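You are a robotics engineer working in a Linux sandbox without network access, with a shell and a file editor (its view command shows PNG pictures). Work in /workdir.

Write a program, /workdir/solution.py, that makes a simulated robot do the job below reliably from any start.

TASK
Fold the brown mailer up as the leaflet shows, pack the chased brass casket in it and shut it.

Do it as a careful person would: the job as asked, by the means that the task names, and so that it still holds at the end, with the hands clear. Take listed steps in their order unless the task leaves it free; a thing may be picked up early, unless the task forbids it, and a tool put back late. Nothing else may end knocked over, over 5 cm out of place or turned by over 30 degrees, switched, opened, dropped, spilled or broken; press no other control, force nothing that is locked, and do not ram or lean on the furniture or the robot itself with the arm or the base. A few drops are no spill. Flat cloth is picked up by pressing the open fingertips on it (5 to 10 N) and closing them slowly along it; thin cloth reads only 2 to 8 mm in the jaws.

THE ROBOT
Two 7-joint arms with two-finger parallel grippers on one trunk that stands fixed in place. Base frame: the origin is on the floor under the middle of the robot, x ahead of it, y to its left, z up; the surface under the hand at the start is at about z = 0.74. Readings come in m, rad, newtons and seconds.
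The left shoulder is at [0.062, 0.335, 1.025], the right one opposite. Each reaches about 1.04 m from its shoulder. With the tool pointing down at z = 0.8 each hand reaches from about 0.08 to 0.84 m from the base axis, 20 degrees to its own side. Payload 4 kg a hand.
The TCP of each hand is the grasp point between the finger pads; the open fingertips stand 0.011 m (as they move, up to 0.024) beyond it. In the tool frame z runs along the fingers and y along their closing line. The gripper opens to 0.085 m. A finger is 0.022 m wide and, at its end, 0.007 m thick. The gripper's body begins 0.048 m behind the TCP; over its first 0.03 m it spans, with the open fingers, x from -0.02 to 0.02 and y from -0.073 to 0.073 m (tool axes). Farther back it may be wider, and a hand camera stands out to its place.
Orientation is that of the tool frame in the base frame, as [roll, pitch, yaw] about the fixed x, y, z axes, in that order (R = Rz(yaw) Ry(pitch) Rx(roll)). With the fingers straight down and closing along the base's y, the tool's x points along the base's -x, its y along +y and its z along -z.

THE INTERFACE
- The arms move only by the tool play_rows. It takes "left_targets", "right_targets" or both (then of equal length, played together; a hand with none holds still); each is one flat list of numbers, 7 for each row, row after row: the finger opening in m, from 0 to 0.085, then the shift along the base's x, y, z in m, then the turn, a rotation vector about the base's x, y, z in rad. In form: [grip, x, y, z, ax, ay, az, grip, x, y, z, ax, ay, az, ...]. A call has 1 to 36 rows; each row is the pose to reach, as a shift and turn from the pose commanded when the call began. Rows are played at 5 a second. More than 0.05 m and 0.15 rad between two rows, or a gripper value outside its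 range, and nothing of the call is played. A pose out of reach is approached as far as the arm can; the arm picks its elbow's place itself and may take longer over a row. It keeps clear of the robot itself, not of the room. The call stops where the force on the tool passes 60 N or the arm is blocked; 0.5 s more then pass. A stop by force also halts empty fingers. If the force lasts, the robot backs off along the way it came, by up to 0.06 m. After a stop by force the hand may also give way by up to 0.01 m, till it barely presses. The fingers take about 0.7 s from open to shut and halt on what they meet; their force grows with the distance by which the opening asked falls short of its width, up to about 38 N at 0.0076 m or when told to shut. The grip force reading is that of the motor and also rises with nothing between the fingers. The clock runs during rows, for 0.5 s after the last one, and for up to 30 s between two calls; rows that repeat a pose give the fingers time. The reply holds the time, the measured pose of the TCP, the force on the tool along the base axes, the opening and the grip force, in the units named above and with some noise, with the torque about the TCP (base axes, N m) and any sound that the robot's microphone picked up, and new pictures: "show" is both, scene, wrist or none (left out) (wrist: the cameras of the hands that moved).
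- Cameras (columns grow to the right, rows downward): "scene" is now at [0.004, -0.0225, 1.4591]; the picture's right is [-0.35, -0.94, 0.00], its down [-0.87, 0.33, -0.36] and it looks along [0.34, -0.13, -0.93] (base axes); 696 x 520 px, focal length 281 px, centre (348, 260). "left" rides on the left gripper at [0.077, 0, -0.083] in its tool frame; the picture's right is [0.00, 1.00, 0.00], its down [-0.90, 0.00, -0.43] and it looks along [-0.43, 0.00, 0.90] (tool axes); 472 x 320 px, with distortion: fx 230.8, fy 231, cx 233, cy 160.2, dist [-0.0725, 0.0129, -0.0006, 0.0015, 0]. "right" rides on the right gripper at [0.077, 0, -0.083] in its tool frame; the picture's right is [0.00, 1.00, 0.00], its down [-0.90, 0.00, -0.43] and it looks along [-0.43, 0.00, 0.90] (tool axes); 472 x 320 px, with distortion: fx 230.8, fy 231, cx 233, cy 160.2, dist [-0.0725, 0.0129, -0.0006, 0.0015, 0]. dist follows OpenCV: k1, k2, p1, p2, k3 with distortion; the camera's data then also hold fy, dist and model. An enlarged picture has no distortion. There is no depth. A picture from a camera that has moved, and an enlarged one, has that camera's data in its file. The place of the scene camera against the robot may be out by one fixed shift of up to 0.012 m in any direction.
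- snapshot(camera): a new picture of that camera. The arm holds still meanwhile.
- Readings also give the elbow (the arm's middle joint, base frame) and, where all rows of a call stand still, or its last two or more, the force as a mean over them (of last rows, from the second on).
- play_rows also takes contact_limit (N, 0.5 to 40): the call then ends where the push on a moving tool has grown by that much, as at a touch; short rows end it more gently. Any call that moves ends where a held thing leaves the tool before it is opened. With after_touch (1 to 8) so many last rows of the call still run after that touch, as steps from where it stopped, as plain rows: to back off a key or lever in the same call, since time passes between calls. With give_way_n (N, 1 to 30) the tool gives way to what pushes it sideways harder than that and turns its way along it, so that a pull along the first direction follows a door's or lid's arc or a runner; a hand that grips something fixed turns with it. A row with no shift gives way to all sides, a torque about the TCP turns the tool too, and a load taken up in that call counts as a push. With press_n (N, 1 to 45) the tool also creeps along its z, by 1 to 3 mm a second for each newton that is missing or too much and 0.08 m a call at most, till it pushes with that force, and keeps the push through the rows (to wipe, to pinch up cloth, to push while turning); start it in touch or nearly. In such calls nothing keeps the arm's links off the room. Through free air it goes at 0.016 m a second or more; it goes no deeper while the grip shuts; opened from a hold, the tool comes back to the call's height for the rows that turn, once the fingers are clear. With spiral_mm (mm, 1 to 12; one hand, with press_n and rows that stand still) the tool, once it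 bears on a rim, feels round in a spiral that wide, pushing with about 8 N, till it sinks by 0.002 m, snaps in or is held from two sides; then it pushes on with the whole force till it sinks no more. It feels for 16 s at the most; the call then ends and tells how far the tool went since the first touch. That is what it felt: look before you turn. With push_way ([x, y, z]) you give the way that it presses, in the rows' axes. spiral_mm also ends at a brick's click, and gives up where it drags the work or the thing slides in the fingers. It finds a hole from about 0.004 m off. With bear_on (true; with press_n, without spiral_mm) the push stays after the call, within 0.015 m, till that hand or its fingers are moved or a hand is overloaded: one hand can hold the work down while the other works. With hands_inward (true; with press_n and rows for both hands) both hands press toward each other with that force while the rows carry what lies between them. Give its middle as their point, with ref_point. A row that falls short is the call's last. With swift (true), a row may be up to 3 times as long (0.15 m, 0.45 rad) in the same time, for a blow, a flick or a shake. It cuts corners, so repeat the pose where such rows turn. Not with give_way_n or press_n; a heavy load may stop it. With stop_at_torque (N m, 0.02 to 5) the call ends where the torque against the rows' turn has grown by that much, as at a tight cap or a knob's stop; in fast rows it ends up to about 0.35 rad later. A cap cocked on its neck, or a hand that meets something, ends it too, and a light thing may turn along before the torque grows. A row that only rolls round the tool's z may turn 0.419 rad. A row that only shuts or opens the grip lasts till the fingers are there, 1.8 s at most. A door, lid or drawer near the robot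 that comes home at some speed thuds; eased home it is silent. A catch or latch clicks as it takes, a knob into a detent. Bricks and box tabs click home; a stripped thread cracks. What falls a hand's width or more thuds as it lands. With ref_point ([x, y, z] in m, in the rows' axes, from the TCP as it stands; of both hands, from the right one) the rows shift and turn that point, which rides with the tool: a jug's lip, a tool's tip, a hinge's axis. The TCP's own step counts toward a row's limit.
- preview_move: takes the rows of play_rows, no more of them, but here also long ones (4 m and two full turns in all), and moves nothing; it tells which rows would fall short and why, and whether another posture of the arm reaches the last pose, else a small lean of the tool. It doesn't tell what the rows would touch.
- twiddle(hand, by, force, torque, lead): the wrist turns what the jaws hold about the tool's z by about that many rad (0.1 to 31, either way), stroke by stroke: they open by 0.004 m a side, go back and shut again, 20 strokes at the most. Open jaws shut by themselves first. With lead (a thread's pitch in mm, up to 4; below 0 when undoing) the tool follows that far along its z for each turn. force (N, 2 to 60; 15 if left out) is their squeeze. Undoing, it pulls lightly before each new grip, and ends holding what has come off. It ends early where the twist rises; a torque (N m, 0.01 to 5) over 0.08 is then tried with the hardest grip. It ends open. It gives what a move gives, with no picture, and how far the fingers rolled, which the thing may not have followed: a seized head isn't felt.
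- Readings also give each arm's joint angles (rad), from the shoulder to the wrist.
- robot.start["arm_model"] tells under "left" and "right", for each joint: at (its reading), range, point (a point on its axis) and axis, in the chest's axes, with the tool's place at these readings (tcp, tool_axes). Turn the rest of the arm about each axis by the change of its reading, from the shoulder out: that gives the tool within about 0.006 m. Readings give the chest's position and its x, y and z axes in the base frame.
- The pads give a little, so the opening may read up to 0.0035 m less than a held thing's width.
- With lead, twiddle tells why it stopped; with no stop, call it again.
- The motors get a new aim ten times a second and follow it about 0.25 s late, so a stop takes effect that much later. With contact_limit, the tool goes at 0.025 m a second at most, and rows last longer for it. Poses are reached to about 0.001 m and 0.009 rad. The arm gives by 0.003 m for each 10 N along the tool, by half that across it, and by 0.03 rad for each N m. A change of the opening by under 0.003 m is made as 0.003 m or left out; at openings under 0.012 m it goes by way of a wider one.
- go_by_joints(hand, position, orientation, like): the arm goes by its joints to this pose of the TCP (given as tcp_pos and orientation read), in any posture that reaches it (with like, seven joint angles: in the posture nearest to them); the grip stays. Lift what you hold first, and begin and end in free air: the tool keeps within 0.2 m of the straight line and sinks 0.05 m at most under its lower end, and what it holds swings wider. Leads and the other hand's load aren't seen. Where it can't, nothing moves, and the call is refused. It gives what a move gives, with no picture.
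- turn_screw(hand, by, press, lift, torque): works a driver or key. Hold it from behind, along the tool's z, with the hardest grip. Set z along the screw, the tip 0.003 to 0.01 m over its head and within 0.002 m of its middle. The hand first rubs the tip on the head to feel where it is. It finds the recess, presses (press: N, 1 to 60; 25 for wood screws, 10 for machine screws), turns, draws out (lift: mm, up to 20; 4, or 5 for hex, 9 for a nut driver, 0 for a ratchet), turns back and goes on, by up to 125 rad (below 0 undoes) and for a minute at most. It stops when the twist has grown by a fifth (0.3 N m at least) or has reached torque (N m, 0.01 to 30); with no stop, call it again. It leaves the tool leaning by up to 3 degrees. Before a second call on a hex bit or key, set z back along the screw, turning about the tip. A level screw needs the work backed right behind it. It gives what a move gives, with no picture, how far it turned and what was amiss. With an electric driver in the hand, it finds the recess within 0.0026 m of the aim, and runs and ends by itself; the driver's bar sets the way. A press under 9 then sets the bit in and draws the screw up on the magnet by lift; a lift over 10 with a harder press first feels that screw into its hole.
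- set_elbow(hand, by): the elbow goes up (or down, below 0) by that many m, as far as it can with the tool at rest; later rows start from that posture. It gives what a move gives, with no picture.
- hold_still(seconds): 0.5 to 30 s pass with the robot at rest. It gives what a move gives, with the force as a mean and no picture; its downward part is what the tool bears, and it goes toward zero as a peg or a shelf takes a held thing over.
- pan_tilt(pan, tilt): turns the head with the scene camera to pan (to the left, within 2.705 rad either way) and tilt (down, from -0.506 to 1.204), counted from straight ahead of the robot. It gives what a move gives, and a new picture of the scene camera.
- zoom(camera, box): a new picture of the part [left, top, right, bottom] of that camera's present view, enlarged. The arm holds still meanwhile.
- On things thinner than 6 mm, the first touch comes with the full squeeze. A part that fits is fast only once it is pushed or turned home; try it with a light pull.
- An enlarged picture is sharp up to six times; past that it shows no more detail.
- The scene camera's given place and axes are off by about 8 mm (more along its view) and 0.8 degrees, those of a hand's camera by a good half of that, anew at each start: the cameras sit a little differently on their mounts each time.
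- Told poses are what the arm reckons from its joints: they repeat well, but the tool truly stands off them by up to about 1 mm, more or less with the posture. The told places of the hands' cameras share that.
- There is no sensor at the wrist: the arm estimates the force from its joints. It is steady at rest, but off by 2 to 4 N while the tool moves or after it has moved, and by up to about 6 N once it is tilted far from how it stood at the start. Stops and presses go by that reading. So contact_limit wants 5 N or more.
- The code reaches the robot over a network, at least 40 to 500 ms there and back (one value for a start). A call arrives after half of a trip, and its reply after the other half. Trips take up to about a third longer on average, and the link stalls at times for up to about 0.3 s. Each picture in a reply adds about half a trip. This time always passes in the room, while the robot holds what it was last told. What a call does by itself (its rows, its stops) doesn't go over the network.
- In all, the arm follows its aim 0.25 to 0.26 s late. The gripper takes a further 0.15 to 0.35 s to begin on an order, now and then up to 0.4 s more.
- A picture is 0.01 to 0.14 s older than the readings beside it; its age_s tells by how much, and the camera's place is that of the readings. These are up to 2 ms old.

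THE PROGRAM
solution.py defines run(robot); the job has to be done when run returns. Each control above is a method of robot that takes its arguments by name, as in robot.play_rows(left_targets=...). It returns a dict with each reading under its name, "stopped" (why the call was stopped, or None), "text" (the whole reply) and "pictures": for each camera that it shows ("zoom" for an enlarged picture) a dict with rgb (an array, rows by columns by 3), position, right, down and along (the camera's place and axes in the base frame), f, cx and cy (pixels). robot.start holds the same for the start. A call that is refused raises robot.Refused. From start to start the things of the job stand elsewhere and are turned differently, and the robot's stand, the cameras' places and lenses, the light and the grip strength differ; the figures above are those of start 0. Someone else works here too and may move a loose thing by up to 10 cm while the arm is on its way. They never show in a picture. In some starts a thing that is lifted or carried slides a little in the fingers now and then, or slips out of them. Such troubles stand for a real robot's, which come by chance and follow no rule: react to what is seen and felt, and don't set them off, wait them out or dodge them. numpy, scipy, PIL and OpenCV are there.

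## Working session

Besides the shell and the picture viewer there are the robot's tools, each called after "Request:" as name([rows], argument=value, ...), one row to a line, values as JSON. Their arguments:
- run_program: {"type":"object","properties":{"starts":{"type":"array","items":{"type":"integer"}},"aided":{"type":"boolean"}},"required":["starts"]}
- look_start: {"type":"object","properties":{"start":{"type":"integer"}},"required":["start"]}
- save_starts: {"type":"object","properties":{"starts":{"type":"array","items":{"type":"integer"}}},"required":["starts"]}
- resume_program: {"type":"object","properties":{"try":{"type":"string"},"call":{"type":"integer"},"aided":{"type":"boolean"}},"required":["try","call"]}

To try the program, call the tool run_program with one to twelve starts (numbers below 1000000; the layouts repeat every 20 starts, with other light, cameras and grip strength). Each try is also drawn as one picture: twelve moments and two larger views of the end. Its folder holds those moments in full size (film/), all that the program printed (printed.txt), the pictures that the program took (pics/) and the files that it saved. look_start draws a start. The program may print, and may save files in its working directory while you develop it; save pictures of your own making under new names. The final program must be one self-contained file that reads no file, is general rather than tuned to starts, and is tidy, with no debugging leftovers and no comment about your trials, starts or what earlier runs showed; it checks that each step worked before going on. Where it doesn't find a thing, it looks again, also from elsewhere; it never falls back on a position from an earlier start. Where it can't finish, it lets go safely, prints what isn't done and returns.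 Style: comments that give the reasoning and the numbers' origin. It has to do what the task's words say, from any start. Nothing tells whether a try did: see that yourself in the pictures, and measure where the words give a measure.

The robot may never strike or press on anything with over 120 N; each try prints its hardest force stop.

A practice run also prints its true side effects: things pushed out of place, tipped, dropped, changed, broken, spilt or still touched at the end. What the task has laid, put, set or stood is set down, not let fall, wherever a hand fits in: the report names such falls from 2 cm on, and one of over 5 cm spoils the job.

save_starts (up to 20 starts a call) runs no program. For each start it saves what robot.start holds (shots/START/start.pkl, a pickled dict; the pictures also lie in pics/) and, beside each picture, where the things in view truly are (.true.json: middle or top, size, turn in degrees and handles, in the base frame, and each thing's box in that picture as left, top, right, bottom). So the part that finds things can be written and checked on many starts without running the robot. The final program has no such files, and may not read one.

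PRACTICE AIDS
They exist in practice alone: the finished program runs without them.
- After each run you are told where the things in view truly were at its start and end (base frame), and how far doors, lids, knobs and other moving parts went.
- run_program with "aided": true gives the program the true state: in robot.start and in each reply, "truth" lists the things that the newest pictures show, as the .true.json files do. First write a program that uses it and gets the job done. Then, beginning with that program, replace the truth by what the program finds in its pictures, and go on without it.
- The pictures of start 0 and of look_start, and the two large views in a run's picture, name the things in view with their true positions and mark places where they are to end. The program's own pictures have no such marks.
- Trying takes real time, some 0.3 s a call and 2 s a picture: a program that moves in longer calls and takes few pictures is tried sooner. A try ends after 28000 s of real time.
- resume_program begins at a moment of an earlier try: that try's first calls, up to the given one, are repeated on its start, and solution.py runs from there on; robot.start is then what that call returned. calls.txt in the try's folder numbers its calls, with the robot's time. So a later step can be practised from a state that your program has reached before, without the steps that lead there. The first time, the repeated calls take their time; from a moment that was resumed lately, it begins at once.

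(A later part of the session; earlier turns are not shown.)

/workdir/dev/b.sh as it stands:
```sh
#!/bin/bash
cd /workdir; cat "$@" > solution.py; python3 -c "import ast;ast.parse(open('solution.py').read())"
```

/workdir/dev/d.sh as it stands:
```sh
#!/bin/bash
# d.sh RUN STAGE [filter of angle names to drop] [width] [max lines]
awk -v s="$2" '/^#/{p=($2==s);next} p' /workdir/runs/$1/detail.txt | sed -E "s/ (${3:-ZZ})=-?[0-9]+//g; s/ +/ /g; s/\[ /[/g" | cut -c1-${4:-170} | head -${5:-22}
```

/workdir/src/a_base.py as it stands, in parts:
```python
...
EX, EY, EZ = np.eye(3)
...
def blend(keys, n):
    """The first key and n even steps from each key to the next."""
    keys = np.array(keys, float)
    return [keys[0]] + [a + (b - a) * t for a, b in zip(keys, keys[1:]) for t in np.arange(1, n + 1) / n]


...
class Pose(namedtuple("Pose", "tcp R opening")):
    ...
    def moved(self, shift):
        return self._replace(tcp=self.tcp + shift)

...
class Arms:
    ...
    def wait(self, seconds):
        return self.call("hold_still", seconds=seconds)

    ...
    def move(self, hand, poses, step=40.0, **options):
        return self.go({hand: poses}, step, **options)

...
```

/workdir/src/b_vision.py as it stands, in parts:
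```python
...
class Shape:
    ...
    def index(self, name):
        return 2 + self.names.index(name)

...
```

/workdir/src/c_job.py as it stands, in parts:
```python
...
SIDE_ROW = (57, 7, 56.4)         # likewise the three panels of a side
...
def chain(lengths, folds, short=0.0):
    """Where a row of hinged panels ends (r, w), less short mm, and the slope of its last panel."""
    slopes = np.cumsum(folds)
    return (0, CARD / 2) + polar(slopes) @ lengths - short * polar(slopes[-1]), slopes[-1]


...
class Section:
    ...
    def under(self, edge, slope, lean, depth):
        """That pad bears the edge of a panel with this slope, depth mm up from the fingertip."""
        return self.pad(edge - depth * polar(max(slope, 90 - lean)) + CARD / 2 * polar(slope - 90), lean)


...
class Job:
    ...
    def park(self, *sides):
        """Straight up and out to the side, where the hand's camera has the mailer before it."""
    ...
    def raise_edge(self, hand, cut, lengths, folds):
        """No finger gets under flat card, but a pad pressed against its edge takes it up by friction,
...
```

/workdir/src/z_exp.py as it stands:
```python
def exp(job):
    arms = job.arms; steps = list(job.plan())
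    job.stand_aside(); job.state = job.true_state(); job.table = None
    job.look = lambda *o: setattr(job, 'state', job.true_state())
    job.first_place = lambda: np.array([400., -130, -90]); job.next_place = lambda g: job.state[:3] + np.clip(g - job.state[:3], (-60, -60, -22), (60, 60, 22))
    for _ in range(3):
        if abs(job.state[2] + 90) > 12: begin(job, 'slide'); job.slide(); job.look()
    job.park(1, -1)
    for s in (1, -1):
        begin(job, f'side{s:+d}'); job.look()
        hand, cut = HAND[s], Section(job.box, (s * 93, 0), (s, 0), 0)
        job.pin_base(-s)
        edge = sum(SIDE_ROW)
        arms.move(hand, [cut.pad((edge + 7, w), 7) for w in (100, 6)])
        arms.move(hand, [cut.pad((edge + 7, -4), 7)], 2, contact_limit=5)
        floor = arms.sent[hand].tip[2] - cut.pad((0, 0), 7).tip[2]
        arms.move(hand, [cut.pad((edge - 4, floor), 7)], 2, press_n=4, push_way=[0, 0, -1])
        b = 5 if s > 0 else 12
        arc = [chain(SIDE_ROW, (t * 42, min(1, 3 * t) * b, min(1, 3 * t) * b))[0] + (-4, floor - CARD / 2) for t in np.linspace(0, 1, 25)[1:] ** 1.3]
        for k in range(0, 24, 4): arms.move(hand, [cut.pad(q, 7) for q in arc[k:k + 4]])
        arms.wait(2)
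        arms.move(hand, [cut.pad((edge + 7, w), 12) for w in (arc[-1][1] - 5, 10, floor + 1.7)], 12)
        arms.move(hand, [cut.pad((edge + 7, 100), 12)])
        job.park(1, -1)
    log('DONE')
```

Request:
run_program(starts=[1,14,3,19], aided=true)

```text
start 1: the program ran to its end; ended at 76 s after 41 calls; force stops 0; side effects: none; picture: runs/050_start1/film.png
truly, at the start (base frame, m): brown mailer middle [0.393, -0.074, 0.741], turned -107.0 degrees; chased brass casket middle [0.472, 0.204, 0.756], turned 112.0 degrees; brown mailer inside top [0.397, -0.075, 0.743], turned -107.0 degrees; brown mailer right lid wing middle [0.519, -0.221, 0.741], turned to 0.0 degrees (shut 90.0, open 0.0); brown mailer right back ear middle [0.437, -0.207, 0.741], turned to 0.0 degrees (shut 90.0, open 0.0); brown mailer lid middle [0.549, -0.123, 0.741], turned to -0.0 degrees (shut 90.0, open 0.0); brown mailer back wall middle [0.472, -0.099, 0.741], turned to -0.0 degrees (shut 90.0, open 0.0); brown mailer right outer wall middle [0.357, -0.19, 0.741], turned to -0.0 degrees (shut 90.0, open 0.0); brown mailer right wall top middle [0.347, -0.221, 0.741], turned to 0.0 degrees (shut 90.0, open 0.0); brown mailer tuck flap middle [0.623, -0.146, 0.741], turned to -0.0 degrees (shut 90.0, open 0.0); brown mailer right inner wall middle [0.338, -0.251, 0.741], turned to 0.0 degrees (shut 90.0, open 0.0); brown mailer left inner wall middle [0.448, 0.103, 0.741], turned to 0.0 degrees (shut 90.0, open 0.0); brown mailer left wall top middle [0.439, 0.073, 0.741], turned to 0.0 degrees (shut 90.0, open 0.0); brown mailer right front ear middle [0.282, -0.158, 0.741], turned to -0.0 degrees (shut 90.0, open 0.0); brown mailer left lid wing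 middle [0.58, -0.025, 0.741], turned to 0.0 degrees (shut 90.0, open 0.0); brown mailer left back ear middle [0.504, 0.01, 0.741], turned to 0.0 degrees (shut 90.0, open 0.0)
truly, at the end (base frame, m): brown mailer middle [0.398, -0.132, 0.741], turned -92.0 degrees; chased brass casket middle [0.472, 0.204, 0.756], turned 112.0 degrees; brown mailer inside top [0.402, -0.132, 0.743], turned -92.0 degrees; brown mailer right inner wall middle [0.392, -0.317, 0.742], turned to -0.4 degrees (shut 90.0, open 0.0); brown mailer left inner wall middle [0.404, 0.053, 0.742], turned to -0.6 degrees (shut 90.0, open 0.0); brown mailer left wall top middle [0.403, 0.022, 0.742], turned to -0.5 degrees (shut 90.0, open 0.0); brown mailer right wall top middle [0.393, -0.285, 0.742], turned to -0.3 degrees (shut 90.0, open 0.0); brown mailer left outer wall middle [0.402, -0.01, 0.742], turned to 0.6 degrees (shut 90.0, open 0.0); brown mailer right outer wall middle [0.394, -0.254, 0.742], turned to 0.5 degrees (shut 90.0, open 0.0); brown mailer left front ear middle [0.32, -0.016, 0.742], turned to 0.0 degrees (shut 90.0, open 0.0); brown mailer right front ear middle [0.313, -0.243, 0.742], turned to 0.0 degrees (shut 90.0, open 0.0); brown mailer right back ear middle [0.475, -0.248, 0.742], turned to 0.0 degrees (shut 90.0, open 0.0); brown mailer left back ear middle [0.482, -0.021, 0.742], turned to 0.0 degrees (shut 90.0, open 0.0); brown mailer right lid wing middle [0.558, -0.24, 0.742], turned to 0.0 degrees (shut 90.0, open 0.0); brown mailer left lid wing middle [0.565, -0.034, 0.742], turned to 0.0 degrees (shut 90.0, open 0.0); brown mailer front wall middle [0.315, -0.129, 0.742], turned to 0.0 degrees (shut 90.0, open 0.0)
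truly, parts that move: brown mailer right lid wing turns from 90 (shut) to 0 (open) degrees: 0 at the start, 0 to 0 on the way, 0 at the end; brown mailer right back ear turns from 90 (shut) to 0 (open) degrees: 0 at the start, 0 to 0 on the way, 0 at the end; brown mailer lid turns from 90 (shut) to 0 (open) degrees: -0 at the start, -0 to -0 on the way, -0 at the end; brown mailer back wall turns from 90 (shut) to 0 (open) degrees: -0 at the start, -0 to -0 on the way, 0 at the end; brown mailer right outer wall turns from 90 (shut) to 0 (open) degrees: -0 at the start, -0 to 7.5 on the way, 0.5 at the end; brown mailer right wall top turns from 90 (shut) to 0 (open) degrees: 0 at the start, -0.3 to 6.9 on the way, -0.3 at the end; brown mailer tuck flap turns from 90 (shut) to 0 (open) degrees: -0 at the start, -0 to -0 on the way, -0 at the end; brown mailer right inner wall turns from 90 (shut) to 0 (open) degrees: 0 at the start, -0.4 to 6.4 on the way, -0.4 at the end

start 14: the program ran to its end; ended at 79 s after 41 calls; force stops 0; side effects: none; picture: runs/050_start14/film.png
truly, at the start (base frame, m): brown mailer middle [0.382, -0.059, 0.741], turned -61.0 degrees; chased brass casket middle [0.394, 0.219, 0.756], turned -38.0 degrees; brown mailer inside top [0.385, -0.057, 0.743], turned -61.0 degrees; brown mailer left lid wing middle [0.474, 0.111, 0.741], turned to 0.0 degrees (shut 90.0, open 0.0); brown mailer right inner wall middle [0.472, -0.22, 0.741], turned to 0.0 degrees (shut 90.0, open 0.0); brown mailer right wall top middle [0.457, -0.193, 0.741], turned to 0.0 degrees (shut 90.0, open 0.0); brown mailer tuck flap middle [0.591, 0.059, 0.741], turned to -0.0 degrees (shut 90.0, open 0.0); brown mailer left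 back ear middle [0.397, 0.08, 0.741], turned to 0.0 degrees (shut 90.0, open 0.0); brown mailer right outer wall middle [0.441, -0.165, 0.741], turned to -0.0 degrees (shut 90.0, open 0.0); brown mailer lid middle [0.524, 0.021, 0.741], turned to -0.0 degrees (shut 90.0, open 0.0); brown mailer right back ear middle [0.508, -0.118, 0.741], turned to 0.0 degrees (shut 90.0, open 0.0); brown mailer right front ear middle [0.367, -0.198, 0.741], turned to -0.0 degrees (shut 90.0, open 0.0); brown mailer back wall middle [0.454, -0.018, 0.741], turned to -0.0 degrees (shut 90.0, open 0.0); brown mailer right lid wing middle [0.575, -0.068, 0.741], turned to 0.0 degrees (shut 90.0, open 0.0); brown mailer left wall top middle [0.306, 0.075, 0.741], turned to 0.0 degrees (shut 90.0, open 0.0); brown mailer left outer wall middle [0.322, 0.047, 0.741], turned to -0.0 degrees (shut 90.0, open 0.0)
truly, at the end (base frame, m): brown mailer middle [0.403, -0.123, 0.741], turned -80.0 degrees; chased brass casket middle [0.394, 0.219, 0.756], turned -38.0 degrees; brown mailer inside top [0.406, -0.122, 0.743], turned -80.0 degrees; brown mailer left inner wall middle [0.372, 0.06, 0.742], turned to -0.7 degrees (shut 90.0, open 0.0); brown mailer left wall top middle [0.377, 0.029, 0.742], turned to -0.6 degrees (shut 90.0, open 0.0); brown mailer right inner wall middle [0.433, -0.306, 0.742], turned to -0.3 degrees (shut 90.0, open 0.0); brown mailer right wall top middle [0.428, -0.275, 0.742], turned to -0.5 degrees (shut 90.0, open 0.0); brown mailer left outer wall middle [0.382, -0.003, 0.742], turned to 0.7 degrees (shut 90.0, open 0.0); brown mailer right front ear middle [0.341, -0.248, 0.742], turned to 0.0 degrees (shut 90.0, open 0.0); brown mailer right outer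 wall middle [0.423, -0.243, 0.742], turned to 0.4 degrees (shut 90.0, open 0.0); brown mailer left back ear middle [0.464, 0.002, 0.742], turned to 0.1 degrees (shut 90.0, open 0.0); brown mailer left front ear middle [0.304, -0.024, 0.742], turned to 0.0 degrees (shut 90.0, open 0.0); brown mailer right back ear middle [0.501, -0.222, 0.742], turned to 0.0 degrees (shut 90.0, open 0.0); brown mailer left lid wing middle [0.547, 0.005, 0.742], turned to 0.0 degrees (shut 90.0, open 0.0); brown mailer front wall middle [0.321, -0.137, 0.742], turned to 0.0 degrees (shut 90.0, open 0.0); brown mailer back wall middle [0.484, -0.109, 0.741], turned to -0.0 degrees (shut 90.0, open 0.0)
truly, parts that move: brown mailer left lid wing turns from 90 (shut) to 0 (open) degrees: 0 at the start, 0 to 0 on the way, 0 at the end; brown mailer right inner wall turns from 90 (shut) to 0 (open) degrees: 0 at the start, -0.3 to 5.6 on the way, -0.3 at the end; brown mailer right wall top turns from 90 (shut) to 0 (open) degrees: 0 at the start, -0.5 to 6.2 on the way, -0.5 at the end; brown mailer tuck flap turns from 90 (shut) to 0 (open) degrees: -0 at the start, -0 to -0 on the way, -0 at the end; brown mailer left back ear turns from 90 (shut) to 0 (open) degrees: 0 at the start, 0 to 0.1 on the way, 0.1 at the end; brown mailer right outer wall turns from 90 (shut) to 0 (open) degrees: -0 at the start, -0 to 8.1 on the way, 0.4 at the end; brown mailer lid turns from 90 (shut) to 0 (open) degrees: -0 at the start, -0 to -0 on the way, -0 at the end; brown mailer right back ear turns from 90 (shut) to 0 (open) degrees: 0 at the start, 0 to 0 on the way, 0 at the end

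start 3: the program ran to its end; ended at 89 s after 37 calls; force stops 0; side effects: none; picture: runs/050_start3/film.png
truly, at the start (base frame, m): brown mailer middle [0.391, -0.149, 0.741], turned -79.0 degrees; chased brass casket middle [0.418, 0.166, 0.756], turned -116.0 degrees; brown mailer inside top [0.394, -0.149, 0.743], turned -79.0 degrees; brown mailer right inner wall middle [0.427, -0.331, 0.741], turned to 0.0 degrees (shut 90.0, open 0.0); brown mailer right wall top middle [0.421, -0.3, 0.741], turned to 0.0 degrees (shut 90.0, open 0.0); brown mailer right back ear middle [0.493, -0.245, 0.741], turned to 0.0 degrees (shut 90.0, open 0.0); brown mailer right outer wall middle [0.415, -0.269, 0.741], turned to -0.0 degrees (shut 90.0, open 0.0); brown mailer right lid wing middle [0.572, -0.218, 0.741], turned to 0.0 degrees (shut 90.0, open 0.0); brown mailer left lid wing middle [0.531, -0.016, 0.741], turned to 0.0 degrees (shut 90.0, open 0.0); brown mailer left back ear middle [0.448, -0.022, 0.741], turned to 0.0 degrees (shut 90.0, open 0.0); brown mailer right front ear middle [0.333, -0.277, 0.741], turned to -0.0 degrees (shut 90.0, open 0.0); brown mailer left inner wall middle [0.354, 0.032, 0.741], turned to 0.0 degrees (shut 90.0, open 0.0); brown mailer left wall top middle [0.36, 0.002, 0.741], turned to 0.0 degrees (shut 90.0, open 0.0); brown mailer left outer wall middle [0.366, -0.03, 0.741], turned to -0.0 degrees (shut 90.0, open 0.0); brown mailer back wall middle [0.472, -0.133, 0.741], turned to -0.0 degrees (shut 90.0, open 0.0); leaflet middle [0.794, -0.2, 0.873], turned -78.0 degrees
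truly, at the end (base frame, m): brown mailer middle [0.391, -0.15, 0.741], turned -79.0 degrees; chased brass casket middle [0.418, 0.166, 0.756], turned -116.0 degrees; brown mailer inside top [0.395, -0.149, 0.743], turned -79.0 degrees; brown mailer left inner wall middle [0.355, 0.031, 0.742], turned to -1.0 degrees (shut 90.0, open 0.0); brown mailer left wall top middle [0.361, 0.001, 0.742], turned to -0.9 degrees (shut 90.0, open 0.0); brown mailer right inner wall middle [0.428, -0.332, 0.743], turned to 0.3 degrees (shut 90.0, open 0.0); brown mailer right wall top middle [0.422, -0.301, 0.742], turned to 0.0 degrees (shut 90.0, open 0.0); brown mailer left outer wall middle [0.367, -0.03, 0.742], turned to 1.0 degrees (shut 90.0, open 0.0); brown mailer right front ear middle [0.334, -0.277, 0.742], turned to 0.0 degrees (shut 90.0, open 0.0); brown mailer right outer wall middle [0.415, -0.27, 0.742], turned to 0.9 degrees (shut 90.0, open 0.0); brown mailer left back ear middle [0.448, -0.023, 0.742], turned to 0.0 degrees (shut 90.0, open 0.0); brown mailer left front ear middle [0.289, -0.055, 0.742], turned to 0.0 degrees (shut 90.0, open 0.0); brown mailer right back ear middle [0.493, -0.245, 0.742], turned to 0.0 degrees (shut 90.0, open 0.0); brown mailer left lid wing middle [0.532, -0.017, 0.742], turned to 0.0 degrees (shut 90.0, open 0.0); brown mailer front wall middle [0.311, -0.166, 0.742], turned to 0.0 degrees (shut 90.0, open 0.0); brown mailer back wall middle [0.472, -0.134, 0.742], turned to 0.0 degrees (shut 90.0, open 0.0)
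truly, parts that move: brown mailer right inner wall turns from 90 (shut) to 0 (open) degrees: 0 at the start, 0 to 9 on the way, 0.3 at the end; brown mailer right wall top turns from 90 (shut) to 0 (open) degrees: 0 at the start, 0 to 9.8 on the way, 0 at the end; brown mailer right back ear turns from 90 (shut) to 0 (open) degrees: 0 at the start, 0 to 0 on the way, 0 at the end; brown mailer right outer wall turns from 90 (shut) to 0 (open) degrees: -0 at the start, -0 to 13.7 on the way, 0.9 at the end; brown mailer right lid wing turns from 90 (shut) to 0 (open) degrees: 0 at the start, 0 to 0 on the way, 0 at the end; brown mailer left lid wing turns from 90 (shut) to 0 (open) degrees: 0 at the start, 0 to 0 on the way, 0 at the end; brown mailer left back ear turns from 90 (shut) to 0 (open) degrees: 0 at the start, 0 to 0 on the way, 0 at the end; brown mailer right front ear turns from 90 (shut) to 0 (open) degrees: -0 at the start, -0 to -0 on the way, 0 at the end

start 19: the program ran to its end; ended at 75 s after 37 calls; force stops 0; side effects: none; picture: runs/050_start19/film.png
truly, at the start (base frame, m): brown mailer middle [0.446, -0.093, 0.741], turned -78.0 degrees; chased brass casket middle [0.527, 0.199, 0.756], turned -119.0 degrees; brown mailer inside top [0.45, -0.092, 0.743], turned -78.0 degrees; brown mailer left back ear middle [0.502, 0.035, 0.741], turned to 0.0 degrees (shut 90.0, open 0.0); brown mailer left lid wing middle [0.586, 0.041, 0.741], turned to 0.0 degrees (shut 90.0, open 0.0); brown mailer left inner wall middle [0.408, 0.088, 0.741], turned to 0.0 degrees (shut 90.0, open 0.0); brown mailer right outer wall middle [0.471, -0.212, 0.741], turned to -0.0 degrees (shut 90.0, open 0.0); brown mailer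 left wall top middle [0.414, 0.058, 0.741], turned to 0.0 degrees (shut 90.0, open 0.0); brown mailer right wall top middle [0.478, -0.243, 0.741], turned to 0.0 degrees (shut 90.0, open 0.0); brown mailer right back ear middle [0.549, -0.187, 0.741], turned to 0.0 degrees (shut 90.0, open 0.0); brown mailer right inner wall middle [0.484, -0.274, 0.741], turned to 0.0 degrees (shut 90.0, open 0.0); brown mailer left outer wall middle [0.421, 0.027, 0.741], turned to -0.0 degrees (shut 90.0, open 0.0); brown mailer right front ear middle [0.39, -0.221, 0.741], turned to -0.0 degrees (shut 90.0, open 0.0); brown mailer right lid wing middle [0.628, -0.16, 0.741], turned to 0.0 degrees (shut 90.0, open 0.0); brown mailer back wall middle [0.527, -0.076, 0.741], turned to -0.0 degrees (shut 90.0, open 0.0); brown mailer front wall middle [0.366, -0.11, 0.741], turned to 0.0 degrees (shut 90.0, open 0.0)
truly, at the end (base frame, m): brown mailer middle [0.446, -0.093, 0.742], turned -78.0 degrees; chased brass casket middle [0.527, 0.199, 0.756], turned -119.0 degrees; brown mailer inside top [0.45, -0.092, 0.743], turned -78.0 degrees; brown mailer left inner wall middle [0.408, 0.088, 0.743], turned to 0.4 degrees (shut 90.0, open 0.0); brown mailer left wall top middle [0.415, 0.058, 0.742], turned to 0.2 degrees (shut 90.0, open 0.0); brown mailer right inner wall middle [0.484, -0.274, 0.742], turned to -0.6 degrees (shut 90.0, open 0.0); brown mailer right wall top middle [0.478, -0.243, 0.742], turned to -0.5 degrees (shut 90.0, open 0.0); brown mailer left outer wall middle [0.421, 0.027, 0.742], turned to 0.9 degrees (shut 90.0, open 0.0); brown mailer right front ear middle [0.39, -0.221, 0.742], turned to 0.0 degrees (shut 90.0, open 0.0); brown mailer right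 outer wall middle [0.471, -0.212, 0.742], turned to 0.7 degrees (shut 90.0, open 0.0); brown mailer left back ear middle [0.502, 0.035, 0.742], turned to 0.0 degrees (shut 90.0, open 0.0); brown mailer left front ear middle [0.343, 0.002, 0.742], turned to 0.0 degrees (shut 90.0, open 0.0); brown mailer right back ear middle [0.549, -0.187, 0.742], turned to 0.0 degrees (shut 90.0, open 0.0); brown mailer left lid wing middle [0.586, 0.041, 0.742], turned to 0.0 degrees (shut 90.0, open 0.0); brown mailer front wall middle [0.366, -0.11, 0.742], turned to 0.0 degrees (shut 90.0, open 0.0); brown mailer back wall middle [0.527, -0.076, 0.742], turned to -0.0 degrees (shut 90.0, open 0.0)
truly, parts that move: brown mailer left back ear turns from 90 (shut) to 0 (open) degrees: 0 at the start, 0 to 0 on the way, 0 at the end; brown mailer left lid wing turns from 90 (shut) to 0 (open) degrees: 0 at the start, 0 to 0 on the way, 0 at the end; brown mailer left inner wall turns from 90 (shut) to 0 (open) degrees: 0 at the start, 0 to 8 on the way, 0.4 at the end; brown mailer right outer wall turns from 90 (shut) to 0 (open) degrees: -0 at the start, -0 to 12.9 on the way, 0.7 at the end; brown mailer left wall top turns from 90 (shut) to 0 (open) degrees: 0 at the start, 0 to 8.7 on the way, 0.2 at the end; brown mailer right wall top turns from 90 (shut) to 0 (open) degrees: 0 at the start, -0.5 to 9.9 on the way, -0.5 at the end; brown mailer right back ear turns from 90 (shut) to 0 (open) degrees: 0 at the start, 0 to 0 on the way, 0 at the end; brown mailer right inner wall turns from 90 (shut) to 0 (open) degrees: 0 at the start, -0.6 to 9 on the way, -0.6 at the end
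```

```bash
cd /workdir; python3 - <<'E'
p='src/z_exp.py'; s=open(p).read()
a=s.index("        edge = sum(SIDE_ROW)"); b=s.index("        job.park(1, -1)\n    log")
s=s[:a]+'''        job.raise_edge(hand, cut, SIDE_ROW, (8, 24, 24))
        def bearing(root, bend, lean, depth):
            return cut.under(*chain(SIDE_ROW, (root, bend, bend)), lean, depth)
        arms.move(hand, [bearing(3, 8.5, 14, 20)], 4)
        keys = [(3, 8.5, 14, 20), (12, 12, 25, 20), (25, 14, 28, 12), (40, 12, 25, 12), (60, 10, 20, 18), (90, 8, 12, 22)]
        P = [bearing(*k) for k in blend(keys, 6)[1:]]
        for k in range(0, 30, 3): arms.move(hand, P[k:k + 3], 10)
        arms.wait(3)
        arms.move(hand, [bearing(r, 4, 12, 22) for r in (75, 60, 45)] + [bearing(30, 0, 12, 0), bearing(30, 0, 12, 0).moved(60 * EZ)], 20)
'''+s[b:]
open(p,'w').write(s)
E
dev/b.sh src/a_base.py src/b_vision.py src/c_job.py src/z_dev.py src/z_exp.py
```

```text
(no output)
```

Request:
run_program(starts=[1,3], aided=true)

```text
start 1: the program ran to its end; ended at 101 s after 53 calls; force stops 0; side effects: none; picture: runs/051_start1/film.png
truly, at the start (base frame, m): brown mailer middle [0.393, -0.074, 0.741], turned -107.0 degrees; chased brass casket middle [0.472, 0.204, 0.756], turned 112.0 degrees; brown mailer inside top [0.397, -0.075, 0.743], turned -107.0 degrees; brown mailer right lid wing middle [0.519, -0.221, 0.741], turned to 0.0 degrees (shut 90.0, open 0.0); brown mailer right back ear middle [0.437, -0.207, 0.741], turned to 0.0 degrees (shut 90.0, open 0.0); brown mailer lid middle [0.549, -0.123, 0.741], turned to -0.0 degrees (shut 90.0, open 0.0); brown mailer back wall middle [0.472, -0.099, 0.741], turned to -0.0 degrees (shut 90.0, open 0.0); brown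 mailer right outer wall middle [0.357, -0.19, 0.741], turned to -0.0 degrees (shut 90.0, open 0.0); brown mailer right wall top middle [0.347, -0.221, 0.741], turned to 0.0 degrees (shut 90.0, open 0.0); brown mailer tuck flap middle [0.623, -0.146, 0.741], turned to -0.0 degrees (shut 90.0, open 0.0); brown mailer right inner wall middle [0.338, -0.251, 0.741], turned to 0.0 degrees (shut 90.0, open 0.0); brown mailer left inner wall middle [0.448, 0.103, 0.741], turned to 0.0 degrees (shut 90.0, open 0.0); brown mailer left wall top middle [0.439, 0.073, 0.741], turned to 0.0 degrees (shut 90.0, open 0.0); brown mailer right front ear middle [0.282, -0.158, 0.741], turned to -0.0 degrees (shut 90.0, open 0.0); brown mailer left lid wing middle [0.58, -0.025, 0.741], turned to 0.0 degrees (shut 90.0, open 0.0); brown mailer left back ear middle [0.504, 0.01, 0.741], turned to 0.0 degrees (shut 90.0, open 0.0)
truly, at the end (base frame, m): brown mailer middle [0.398, -0.132, 0.742], turned -92.0 degrees; chased brass casket middle [0.472, 0.204, 0.756], turned 112.0 degrees; brown mailer inside top [0.402, -0.132, 0.743], turned -92.0 degrees; brown mailer left inner wall middle [0.403, 0.02, 0.811], turned to 1.4 degrees (shut 90.0, open 0.0); brown mailer right inner wall middle [0.393, -0.283, 0.812], turned to 1.4 degrees (shut 90.0, open 0.0); brown mailer left wall top middle [0.402, 0.004, 0.784], turned to 13.2 degrees (shut 90.0, open 0.0); brown mailer right wall top middle [0.394, -0.267, 0.785], turned to 12.3 degrees (shut 90.0, open 0.0); brown mailer left outer wall middle [0.402, -0.018, 0.762], turned to 44.3 degrees (shut 90.0, open 0.0); brown mailer right outer wall middle [0.394, -0.245, 0.762], turned to 45.1 degrees (shut 90.0, open 0.0); brown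 mailer left front ear middle [0.32, -0.016, 0.742], turned to 0.0 degrees (shut 90.0, open 0.0); brown mailer right front ear middle [0.313, -0.243, 0.742], turned to 0.0 degrees (shut 90.0, open 0.0); brown mailer right back ear middle [0.475, -0.248, 0.742], turned to 0.0 degrees (shut 90.0, open 0.0); brown mailer left back ear middle [0.483, -0.021, 0.742], turned to 0.0 degrees (shut 90.0, open 0.0); brown mailer right lid wing middle [0.559, -0.24, 0.742], turned to 0.0 degrees (shut 90.0, open 0.0); brown mailer left lid wing middle [0.565, -0.034, 0.742], turned to 0.0 degrees (shut 90.0, open 0.0); brown mailer front wall middle [0.316, -0.129, 0.742], turned to 0.0 degrees (shut 90.0, open 0.0)
truly, parts that move: brown mailer right lid wing turns from 90 (shut) to 0 (open) degrees: 0 at the start, 0 to 0 on the way, 0 at the end; brown mailer right back ear turns from 90 (shut) to 0 (open) degrees: 0 at the start, 0 to 0 on the way, 0 at the end; brown mailer lid turns from 90 (shut) to 0 (open) degrees: -0 at the start, -0 to -0 on the way, 0 at the end; brown mailer back wall turns from 90 (shut) to 0 (open) degrees: -0 at the start, -0 to -0 on the way, -0 at the end; brown mailer right outer wall turns from 90 (shut) to 0 (open) degrees: -0 at the start, -0 to 85.2 on the way, 45.1 at the end; brown mailer right wall top turns from 90 (shut) to 0 (open) degrees: 0 at the start, 0 to 25.7 on the way, 12.3 at the end; brown mailer tuck flap turns from 90 (shut) to 0 (open) degrees: -0 at the start, -0 to -0 on the way, -0 at the end; brown mailer right inner wall turns from 90 (shut) to 0 (open) degrees: 0 at the start, -1.5 to 8.8 on the way, 1.4 at the end

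start 3: the program ran to its end; ended at 115 s after 49 calls; force stops 0; side effects: none; picture: runs/051_start3/film.png
truly, at the start (base frame, m): brown mailer middle [0.391, -0.149, 0.741], turned -79.0 degrees; chased brass casket middle [0.418, 0.166, 0.756], turned -116.0 degrees; brown mailer inside top [0.394, -0.149, 0.743], turned -79.0 degrees; brown mailer right inner wall middle [0.427, -0.331, 0.741], turned to 0.0 degrees (shut 90.0, open 0.0); brown mailer right wall top middle [0.421, -0.3, 0.741], turned to 0.0 degrees (shut 90.0, open 0.0); brown mailer right back ear middle [0.493, -0.245, 0.741], turned to 0.0 degrees (shut 90.0, open 0.0); brown mailer right outer wall middle [0.415, -0.269, 0.741], turned to -0.0 degrees (shut 90.0, open 0.0); brown mailer right lid wing middle [0.572, -0.218, 0.741], turned to 0.0 degrees (shut 90.0, open 0.0); brown mailer left lid wing middle [0.531, -0.016, 0.741], turned to 0.0 degrees (shut 90.0, open 0.0); brown mailer left back ear middle [0.448, -0.022, 0.741], turned to 0.0 degrees (shut 90.0, open 0.0); brown mailer right front ear middle [0.333, -0.277, 0.741], turned to -0.0 degrees (shut 90.0, open 0.0); brown mailer left inner wall middle [0.354, 0.032, 0.741], turned to 0.0 degrees (shut 90.0, open 0.0); brown mailer left wall top middle [0.36, 0.002, 0.741], turned to 0.0 degrees (shut 90.0, open 0.0); brown mailer left outer wall middle [0.366, -0.03, 0.741], turned to -0.0 degrees (shut 90.0, open 0.0); brown mailer back wall middle [0.472, -0.133, 0.741], turned to -0.0 degrees (shut 90.0, open 0.0); leaflet middle [0.794, -0.2, 0.873], turned -78.0 degrees
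truly, at the end (base frame, m): brown mailer middle [0.391, -0.15, 0.742], turned -79.0 degrees; chased brass casket middle [0.418, 0.166, 0.756], turned -116.0 degrees; brown mailer inside top [0.395, -0.149, 0.743], turned -79.0 degrees; brown mailer left inner wall middle [0.361, -0.001, 0.811], turned to 1.4 degrees (shut 90.0, open 0.0); brown mailer right inner wall middle [0.421, -0.298, 0.812], turned to 1.4 degrees (shut 90.0, open 0.0); brown mailer left wall top middle [0.364, -0.016, 0.784], turned to 14.8 degrees (shut 90.0, open 0.0); brown mailer right wall top middle [0.418, -0.283, 0.785], turned to 14.3 degrees (shut 90.0, open 0.0); brown mailer left outer wall middle [0.369, -0.038, 0.762], turned to 44.2 degrees (shut 90.0, open 0.0); brown mailer right outer wall middle [0.414, -0.261, 0.762], turned to 44.7 degrees (shut 90.0, open 0.0); brown mailer right front ear middle [0.334, -0.277, 0.742], turned to 0.0 degrees (shut 90.0, open 0.0); brown mailer left back ear middle [0.448, -0.022, 0.742], turned to 0.0 degrees (shut 90.0, open 0.0); brown mailer left front ear middle [0.289, -0.054, 0.742], turned to 0.0 degrees (shut 90.0, open 0.0); brown mailer right back ear middle [0.493, -0.245, 0.742], turned to 0.0 degrees (shut 90.0, open 0.0); brown mailer left lid wing middle [0.532, -0.017, 0.742], turned to 0.0 degrees (shut 90.0, open 0.0); brown mailer front wall middle [0.311, -0.166, 0.742], turned to 0.0 degrees (shut 90.0, open 0.0); brown mailer back wall middle [0.472, -0.133, 0.741], turned to -0.0 degrees (shut 90.0, open 0.0)
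truly, parts that move: brown mailer right inner wall turns from 90 (shut) to 0 (open) degrees: 0 at the start, -1.5 to 14.9 on the way, 1.4 at the end; brown mailer right wall top turns from 90 (shut) to 0 (open) degrees: 0 at the start, 0 to 33.4 on the way, 14.3 at the end; brown mailer right back ear turns from 90 (shut) to 0 (open) degrees: 0 at the start, 0 to 0 on the way, 0 at the end; brown mailer right outer wall turns from 90 (shut) to 0 (open) degrees: -0 at the start, -0 to 84 on the way, 44.7 at the end; brown mailer right lid wing turns from 90 (shut) to 0 (open) degrees: 0 at the start, 0 to 0 on the way, 0 at the end; brown mailer left lid wing turns from 90 (shut) to 0 (open) degrees: 0 at the start, 0 to 0 on the way, 0 at the end; brown mailer left back ear turns from 90 (shut) to 0 (open) degrees: 0 at the start, 0 to 0 on the way, 0 at the end; brown mailer right front ear turns from 90 (shut) to 0 (open) degrees: -0 at the start, -0 to -0 on the way, 0 at the end
```

```bash
cd /workdir; for s in 1 3; do for k in +1 -1; do echo "== $s $k"; dev/d.sh 051_start$s side$k 'ZZ' 90 30 | tail -n +7 | cut -d' ' -f5- | cut -d'|' -f1,2; done; done
```

```text
== 1 +1
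[158.4 0.1 62.4] o49.6 F[1. 0.2 -0.4] | RWT=9 
[196.1 -0.2 6.8] o49.6 F[-0.6 -0.4 1.5] | RWT=9 
[185.3 0.6 11. ] o51.3 F[8. 1.2 0.9] | RWT=9 
[178.1 0.8 27. ] o50.5 F[3.4 -0.6 -0.2] | RIW=7 RWT=22 
[171.1 -0. 41.5] o49.9 F[1.2 -0.8 -0.5] | RIW=6 ROW=8 RWT=22 
[165. 0. 58.8] o49.9 F[1.4 0.2 -1.7] | RIW=8 ROW=14 RWT=24 
[157. 0.4 75.3] o49.9 F[1.9 0.7 -0.7] | RIW=8 ROW=22 RWT=25 
[148.7 -0. 84.9] o49.9 F[1.4 -0.9 -1.9] | RIW=9 ROW=28 RWT=26 
[138.7 -0.3 93.5] o49.9 F[0.8 -0.3 -0.4] | RIW=9 ROW=35 RWT=25 
[124. -0.2 100.4] o49.9 F[1.6 -1.4 -0.2] | RIW=8 ROW=44 RWT=25 
[107.9 -0.2 103.4] o49.9 F[0.8 -0.2 -0.4] | RIW=8 ROW=55 RWT=24 
[83.5 -0.6 107. ] o49.9 F[2.7 -0.8 -0.5] | RIW=7 ROW=69 RWT=23 
[59. -0.4 104.1] o49.9 F[1.8 0.5 0.6] | RIW=6 ROW=85 RWT=21 
RIW=6 ROW=85 RWT=21 | [0. -0.3 0. ] 0 
[173.4 -0.6 125.9] o49.6 F[0.2 -0.5 0.2] | ROW=45 RWT=12 
[-25.3 -4.3 12.2] o0.0 F[-0.4 2.7 -0.5] | ROW=45 RWT=12 
[-209.7 -27.6 150.4] o0.0 F[0.5 0.3 0.1] r [210. -13. 150.1] o0.0 F[-0.5 -0.8
== 1 -1
[-157.8 0.1 60.4] o50.5 F[1. 1.9 -0.4] | LWT=10 ROW=45 RWT=12 
[-195.6 0. 6.1] o50.5 F[1.1 2. 0.6] | LWT=10 ROW=45 RWT=12 
[-184.5 -0. 9.4] o51.6 F[-6.9 1.9 1.7] | LWT=10 ROW=45 RWT=12 
[-177.1 0.3 25.5] o51.3 F[-2.3 1. -0.1] | LIW=6 LWT=22 ROW=45 RWT=12 
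[-170.6 0.3 39.8] o50.8 F[-0.8 1. -0.4] | LIW=6 LOW=8 LWT=23 ROW=45 RWT=12 
[-164.9 0.8 56.7] o50.8 F[0.1 1.5 0.4] | LIW=7 LOW=14 LWT=24 ROW=45 RWT=12 
[-157.8 0.7 73.3] o50.8 F[-1.6 -0.4 -1.3] | LIW=8 LOW=20 LWT=26 ROW=45 RWT=12
[-149. 0.6 83. ] o50.8 F[0.2 2. -0.8] | LIW=9 LOW=26 LWT=28 ROW=45 RWT=12 
[-138.6 0.7 92.2] o50.8 F[-0.9 -0. -0.8] | LIW=9 LOW=34 LWT=27 ROW=45 RWT=12 
[-123.6 1.1 98.9] o50.8 F[-2.1 0.8 1.7] | LIW=8 LOW=43 LWT=27 ROW=45 RWT=12 
[-108. 0.5 102.5] o50.8 F[-2.1 2. 0.8] | LIW=8 LOW=53 LWT=26 ROW=45 RWT=12 
[-83.4 0.7 105.7] o50.8 F[-3.6 2.6 -0.1] | LIW=8 LOW=68 LWT=25 ROW=45 RWT=12 
[-59.9 0.8 102.8] o50.8 F[-1.2 1.2 -0.1] | LIW=7 LOW=83 LWT=24 ROW=45 RWT=12 
LIW=6 LOW=84 LWT=23 ROW=45 RWT=12 | [0. -0. -0.] 0 
[-173.7 0.7 124.4] o50.5 F[0.1 0.6 -0.7] | LOW=44 LWT=13 ROW=45 RWT=12 
[24.9 -5.5 18.3] o0.0 F[1.1 -1.4 -0.5] | LOW=44 LWT=13 ROW=45 RWT=12 
[-209.5 -25.5 148.7] o0.0 F[-1.2 2.5 0.4] r [210.6 -13. 150.5] o0.0 F[-0.5 -
== 3 +1
[159.8 -0.2 63. ] o50.3 F[3.9 1.4 1.8] | RIW=15 ROW=9 RWT=33 
[196.5 0.1 8.1] o49.6 F[0.8 0.6 0.1] | RWT=12 
[185.3 -0.2 11.4] o51.2 F[8. 1.2 1.1] | RWT=12 
[179.3 0.4 27.7] o50.8 F[6.5 0.3 2.6] | RIW=6 RWT=22 
[171.5 0.2 41.4] o50.0 F[4.3 0.9 1.6] | RIW=8 ROW=5 RWT=26 
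[165.4 -0.6 58.7] o50.0 F[1.9 0.6 -0.5] | RIW=7 ROW=14 RWT=26 
[158.1 0.2 75.9] o50.0 F[1.9 0.6 -1.1] | RIW=7 ROW=22 RWT=26 
[149.6 -0.2 85.5] o50.0 F[2.9 -0.9 -0.9] | RIW=8 ROW=28 RWT=27 
[139.7 0.2 93.7] o50.0 F[3.8 1.4 0.4] | RIW=8 ROW=34 RWT=28 
[125. -0.6 100.6] o50.0 F[3.3 1.1 1.7] | RIW=9 ROW=42 RWT=29 
[108.9 -0.1 104.5] o50.0 F[2.6 -0.3 0.4] | RIW=9 ROW=52 RWT=29 
[84.2 -0.5 107.4] o50.0 F[2.9 0.9 1.4] | RIW=8 ROW=67 RWT=27 
[59.6 -0.1 104.2] o50.0 F[2.6 1.1 3.4] | RIW=6 ROW=84 RWT=23 
RIW=6 ROW=84 RWT=23 | [0.4 -1. -0. ] 0 
[173.8 -0.6 126.2] o49.6 F[1.5 -0.2 -0.9] | ROW=45 RWT=14 
[-24.8 -5.3 11.5] o0.0 F[0.3 -3.4 -0.1] | ROW=45 RWT=14 
[-210. 21.5 150.2] o0.0 F[2.9 -0.9 0. ] r [202.5 -61.5 149.7] o0.0 F[1.9 0.9 
== 3 -1
[-159.8 0.1 61.9] o50.3 F[-3.6 -0.8 1. ] | LIW=15 LOW=8 LWT=34 ROW=45 RWT=14 
[-195.5 -0.2 6.6] o49.6 F[0.9 -0.2 -0.1] | LWT=12 ROW=45 RWT=14 
[-184.5 0.8 10. ] o50.8 F[-6.2 0. 0. ] | LWT=12 ROW=45 RWT=14 
[-178.5 -0.4 26. ] o50.8 F[-4.2 -0.1 -0.8] | LIW=6 LWT=22 ROW=45 RWT=14 
[-169.8 0.4 39.8] o50.0 F[-1.6 -1.6 -0.7] | LIW=7 LOW=6 LWT=26 ROW=45 RWT=14 
[-164.3 1.6 57.5] o50.0 F[-0.6 -1.9 -1.3] | LIW=7 LOW=14 LWT=26 ROW=45 RWT=14
[-157. 0.5 74.2] o50.0 F[-1.2 -2.6 -2.1] | LIW=8 LOW=21 LWT=27 ROW=45 RWT=14 
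[-148.1 0.3 83.9] o50.0 F[-1.7 -1.2 -2.1] | LIW=8 LOW=28 LWT=28 ROW=45 RWT=14
[-138.4 0.8 92.4] o50.0 F[-0.6 -0.5 -0.1] | LIW=8 LOW=34 LWT=27 ROW=45 RWT=14
[-123.2 0.4 99.4] o50.0 F[-1.7 -2.2 -0.6] | LIW=10 LOW=41 LWT=30 ROW=45 RWT=1
[-107.6 0.3 102.5] o50.0 F[-1.6 -0.8 0.5] | LIW=9 LOW=51 LWT=30 ROW=45 RWT=1
[-82.8 0.4 106.7] o50.0 F[-2.4 -0.9 1. ] | LIW=8 LOW=67 LWT=28 ROW=45 RWT=14
[-59. 0.5 102.9] o50.0 F[-2.2 0.7 1.6] | LIW=8 LOW=82 LWT=27 ROW=45 RWT=14 
LIW=7 LOW=83 LWT=25 ROW=45 RWT=14 | [0.3 0.4 0.1] 0 
[-172.9 0.7 125.3] o49.6 F[-0.2 -0.3 -1.4] | LOW=44 LWT=15 ROW=45 RWT=14 
[25.5 -6. 18.4] o0.0 F[1.6 -0.2 -1.1] | LOW=44 LWT=15 ROW=45 RWT=14 
[-209.5 22.7 148.8] o0.0 F[1.3 -0.6 -1.4] r [201.3 -60.9 150.3] o0.0 F[1.5 0
```

```bash
cd /workdir; grep -E "raise_side|push_back|SETB|back_wall" runs/049_start3/log.txt | cut -c1-200; dev/d.sh 049_start3 raise_side-1 'L|TF|RFE|LFE|RLW|LLW|LBE|BW|FW|RBE|ROW|RWT|RIW' 130 11 | tail -n +4;  dev/d.sh 049_start2 raise_side-1 'L|TF|RFE|LFE|RLW|LLW|LBE|BW|FW|RBE|ROW|RWT|RIW' 130 10 | tail -n +4; dev/d.sh 049_start3 push_back 'TF|RFE|LFE|RLW|LLW|LBE|FW|RBE|ROW|RWT|RIW' 200 4; grep '^# push_back' runs/049_start{3,2,14}/detail.txt; grep '^# front_wall' runs/049_start{3,2,14}/detail.txt
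```

```text
6 c79 t177 back_wall [ 339.  -130.7  -90.1] e [-0.4  0.3  0.1] BW=82+1 L=-16-5 RBE=-8+0 LBE=-8+2 
  SETBACK push_back c80 stopped in row 10 (left hand): the force on the tool passed its limit at 60 N (the readings are from after the stop); the commanded pose is now the measured one [1387, 991, 196
7 c90 t201 push_back [ 339.6 -129.1  -90.1] e [-0.2  0.6  0.2] BW=81+1 
8 c97 t214 push_back [ 456.2 -128.2  -89.7] e [-0.8  1.5  0.3] BW=72-1 
16 c199 t439 raise_side+1 [ 462.8 -133.8  -90. ] e [-0.3  1.8  0.3] ROW=49+0 RWT=23-4 RIW=1+4 
  SETBACK raise_side-1 c246 the fingers did not shut on one layer of card [1387, 1077, 1047]
20 c256 t566 raise_side-1 [ 468.5 -135.6  -85.9] e [0.7 1.3 0.2] RWT=93-9 RIW=86+10 LOW=0-4 LWT=0+2 LIW=-0+2 k2
21 c276 t616 raise_side-1 [ 468.8 -135.   -85.3] e [0.8 1.6 1. ] RWT=93-9 RIW=86+9 LOW=49+0 LWT=22-4 LIW=1+3 k2
238 527 play l [-195.4 -0.7 10. ] o50.3 F[0.6 -0.7 0.6] | | [-0.5 -1.7 -0.3] 0 
239 529 play l [-194.6 -0.2 3. ] o50.3 F[1.1 -0.4 1.4] | | [-0.5 -1.7 -0.3] 0 stopped in row 5 (left hand): the force on the tool 
240 531 play l [-186.4 -0.1 2.9] o51.2 F[-2.1 -0. 4.3] | | [-0.5 -1.7 -0.3] 0 
241 536 play l [-158.6 -0.3 61.4] o50.3 F[-0.9 0.4 -1. ] | | [-0.5 -1.7 -0.3] 0 
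242 539 play l [-196.5 -1. 6.9] o50.3 F[0.9 1.4 0.8] | | [-0.5 -1.7 -0.3] 0 
243 541 play l [-182.5 -0.6 10.1] o50.3 F[1. 0.2 -0.5] | | [-0.5 -1.7 -0.3] 0 
244 545 play l [-141.3 0.1 54.6] o50.3 F[0.6 -1.2 -1.9] | | [-0.5 -1.5 -0.4] 0 
245 548 play l [-164.5 -0.6 48.6] o0.0 F[3.1 0.4 0. ] | | [-0.5 -1.4 -0.4] 0 
206 433 play l [-195. -0.3 9.1] o50.4 F[1. -0.2 0.1] | | [0.5 1.8 0.8] 0 
207 435 play l [-194.1 0.6 2.9] o49.9 F[0.8 -0.6 0.1] | | [0.5 1.8 0.8] 0 stopped in row 5 (left hand): the force on the tool chan
208 436 play l [-188.3 0.5 3. ] o50.8 F[-4.4 0.3 5.3] | | [0.5 1.8 0.8] 0 
209 441 play l [-160.8 -0.3 60.4] o50.4 F[-3.5 1.4 -0.1] | LIW=15 LOW=6 LWT=35 | [0.5 1.6 0.8] 0 
210 444 play l [-196.5 -0.4 5.8] o50.4 F[1. -0.2 1.3] | LWT=13 | [0.5 1.6 0.8] 0 
211 445 play l [-185.3 -0.2 9.6] o50.8 F[-4.1 -0.6 -1.1] | LWT=13 | [0.5 1.6 0.8] 0 
212 449 play l [-141.3 -0.5 54.8] o50.4 F[-2.4 0.6 -1.3] | LIW=12 LOW=12 LWT=48 | [0.5 1.6 0.8] 0 
80 184 play l [0.6 25.1 5.5] o29.9 F[1.9 0.2 1.2] | BW=81 L=-16 | [0.9 -0.3 -0.2] 0 stopped in row 10 (left hand): the force on the tool passed its limit at 60 N (the readings are from after the stop)
81 186 play r [212.5 -20.1 183.4] o0.0 F[0.3 0.7 -0.9] | BW=81 L=-16 | [0.9 1.2 -0.3] 0 
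82 187 play r [212.9 -19.6 220. ] o0.0 F[1.7 -0.9 -0.2] | BW=81 L=-16 | [0.9 1.2 -0.3] 0 
83 189 play l [1.2 13.1 49.2] o80.4 F[-0.1 -1.3 0.4] | BW=81 L=-16 | [0.8 1.1 -0.2] 0 
runs/049_start3/detail.txt:# push_back [0.35, 0.26, -0.38, 2.08, -0.01, 0.73, 2.0] [-1.18, 0.26, -1.13, 2.24, 0.14, 0.8, 2.66]
runs/049_start2/detail.txt:# push_back [0.41, 0.27, -0.29, 2.04, -0.04, 0.75, 2.06] [-1.08, 0.27, -1.02, 2.2, 0.13, 0.82, 2.68]
runs/049_start14/detail.txt:# push_back [0.34, 0.28, -0.38, 2.05, -0.01, 0.74, 2.02] [-1.16, 0.3, -1.14, 2.21, 0.19, 0.82, 2.61]
runs/049_start3/detail.txt:# front_wall [0.19, 0.47, -0.42, 1.76, 0.09, 0.87, 2.08] [-0.95, 0.69, -1.26, 1.9, 0.6, 1.05, 2.17]
runs/049_start2/detail.txt:# front_wall [0.25, 0.47, -0.37, 1.75, 0.06, 0.87, 2.09] [-0.78, 0.5, -0.88, 1.9, 0.3, 0.94, 2.49]
runs/049_start14/detail.txt:# front_wall [0.17, 0.48, -0.46, 1.77, 0.12, 0.87, 2.06] [-0.81, 0.52, -0.95, 1.9, 0.35, 0.94, 2.42]
```

```bash
cd /workdir; for r in runs/049_start{1,2,3,14} runs/051_start{1,3}; do awk -v r=$r '/^#/{st=$2} /chang/ && st ~ /side[+-]1$/ && st !~ /lock/ {getline a; getline b; getline c; n=split(a,A,"|"); split(c,C,"|"); print substr(r,6), st, substr(A[1],9), A[3], C[2]}' $r/detail.txt | sed -E 's/ (L|TF|RFE|LFE|RLW|LLW|LBE|BW|FW|RBE)=-?[0-9]+//g; s/ +/ /g' | grep -E ' o5[0-9]' | cut -c1-170; done; for r in runs/049_start{1,2,3,14,12,19}; do awk -v r=$r '/^#/{st=$2} /chang/ && st ~ /break_front/ {getline a; getline b; getline c; n=split(a,A,"|"); split(c,C,"|"); print substr(r,6), st, substr(A[1],9), A[3], C[2]}' $r/detail.txt | sed -E 's/ +/ /g' | grep -E ' o5[0-9]' | cut -c1-170; done
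```

```text
049_start1 raise_side+1 play r [186.2 -0.1 3.4] o50.8 F[3.7 0.2 4.1] [-0.7 0.9 0.1] 0 RWT=4 
049_start2 raise_side+1 play r [185.3 -0. 3.2] o50.4 F[1.8 0.1 3.4] [-0.7 1.6 0.7] 0 RWT=6 
049_start3 raise_side+1 play r [188.3 -0. 3.4] o52.0 F[ 7.5 -0. 3.5] [ 0.3 -2. -0.2] 0 RWT=9 
049_start14 raise_side+1 play r [185.7 1.1 3.2] o51.1 F[ 4.6 -1.2 4.4] [-0.6 0.8 0. ] 0 RWT=4 
```

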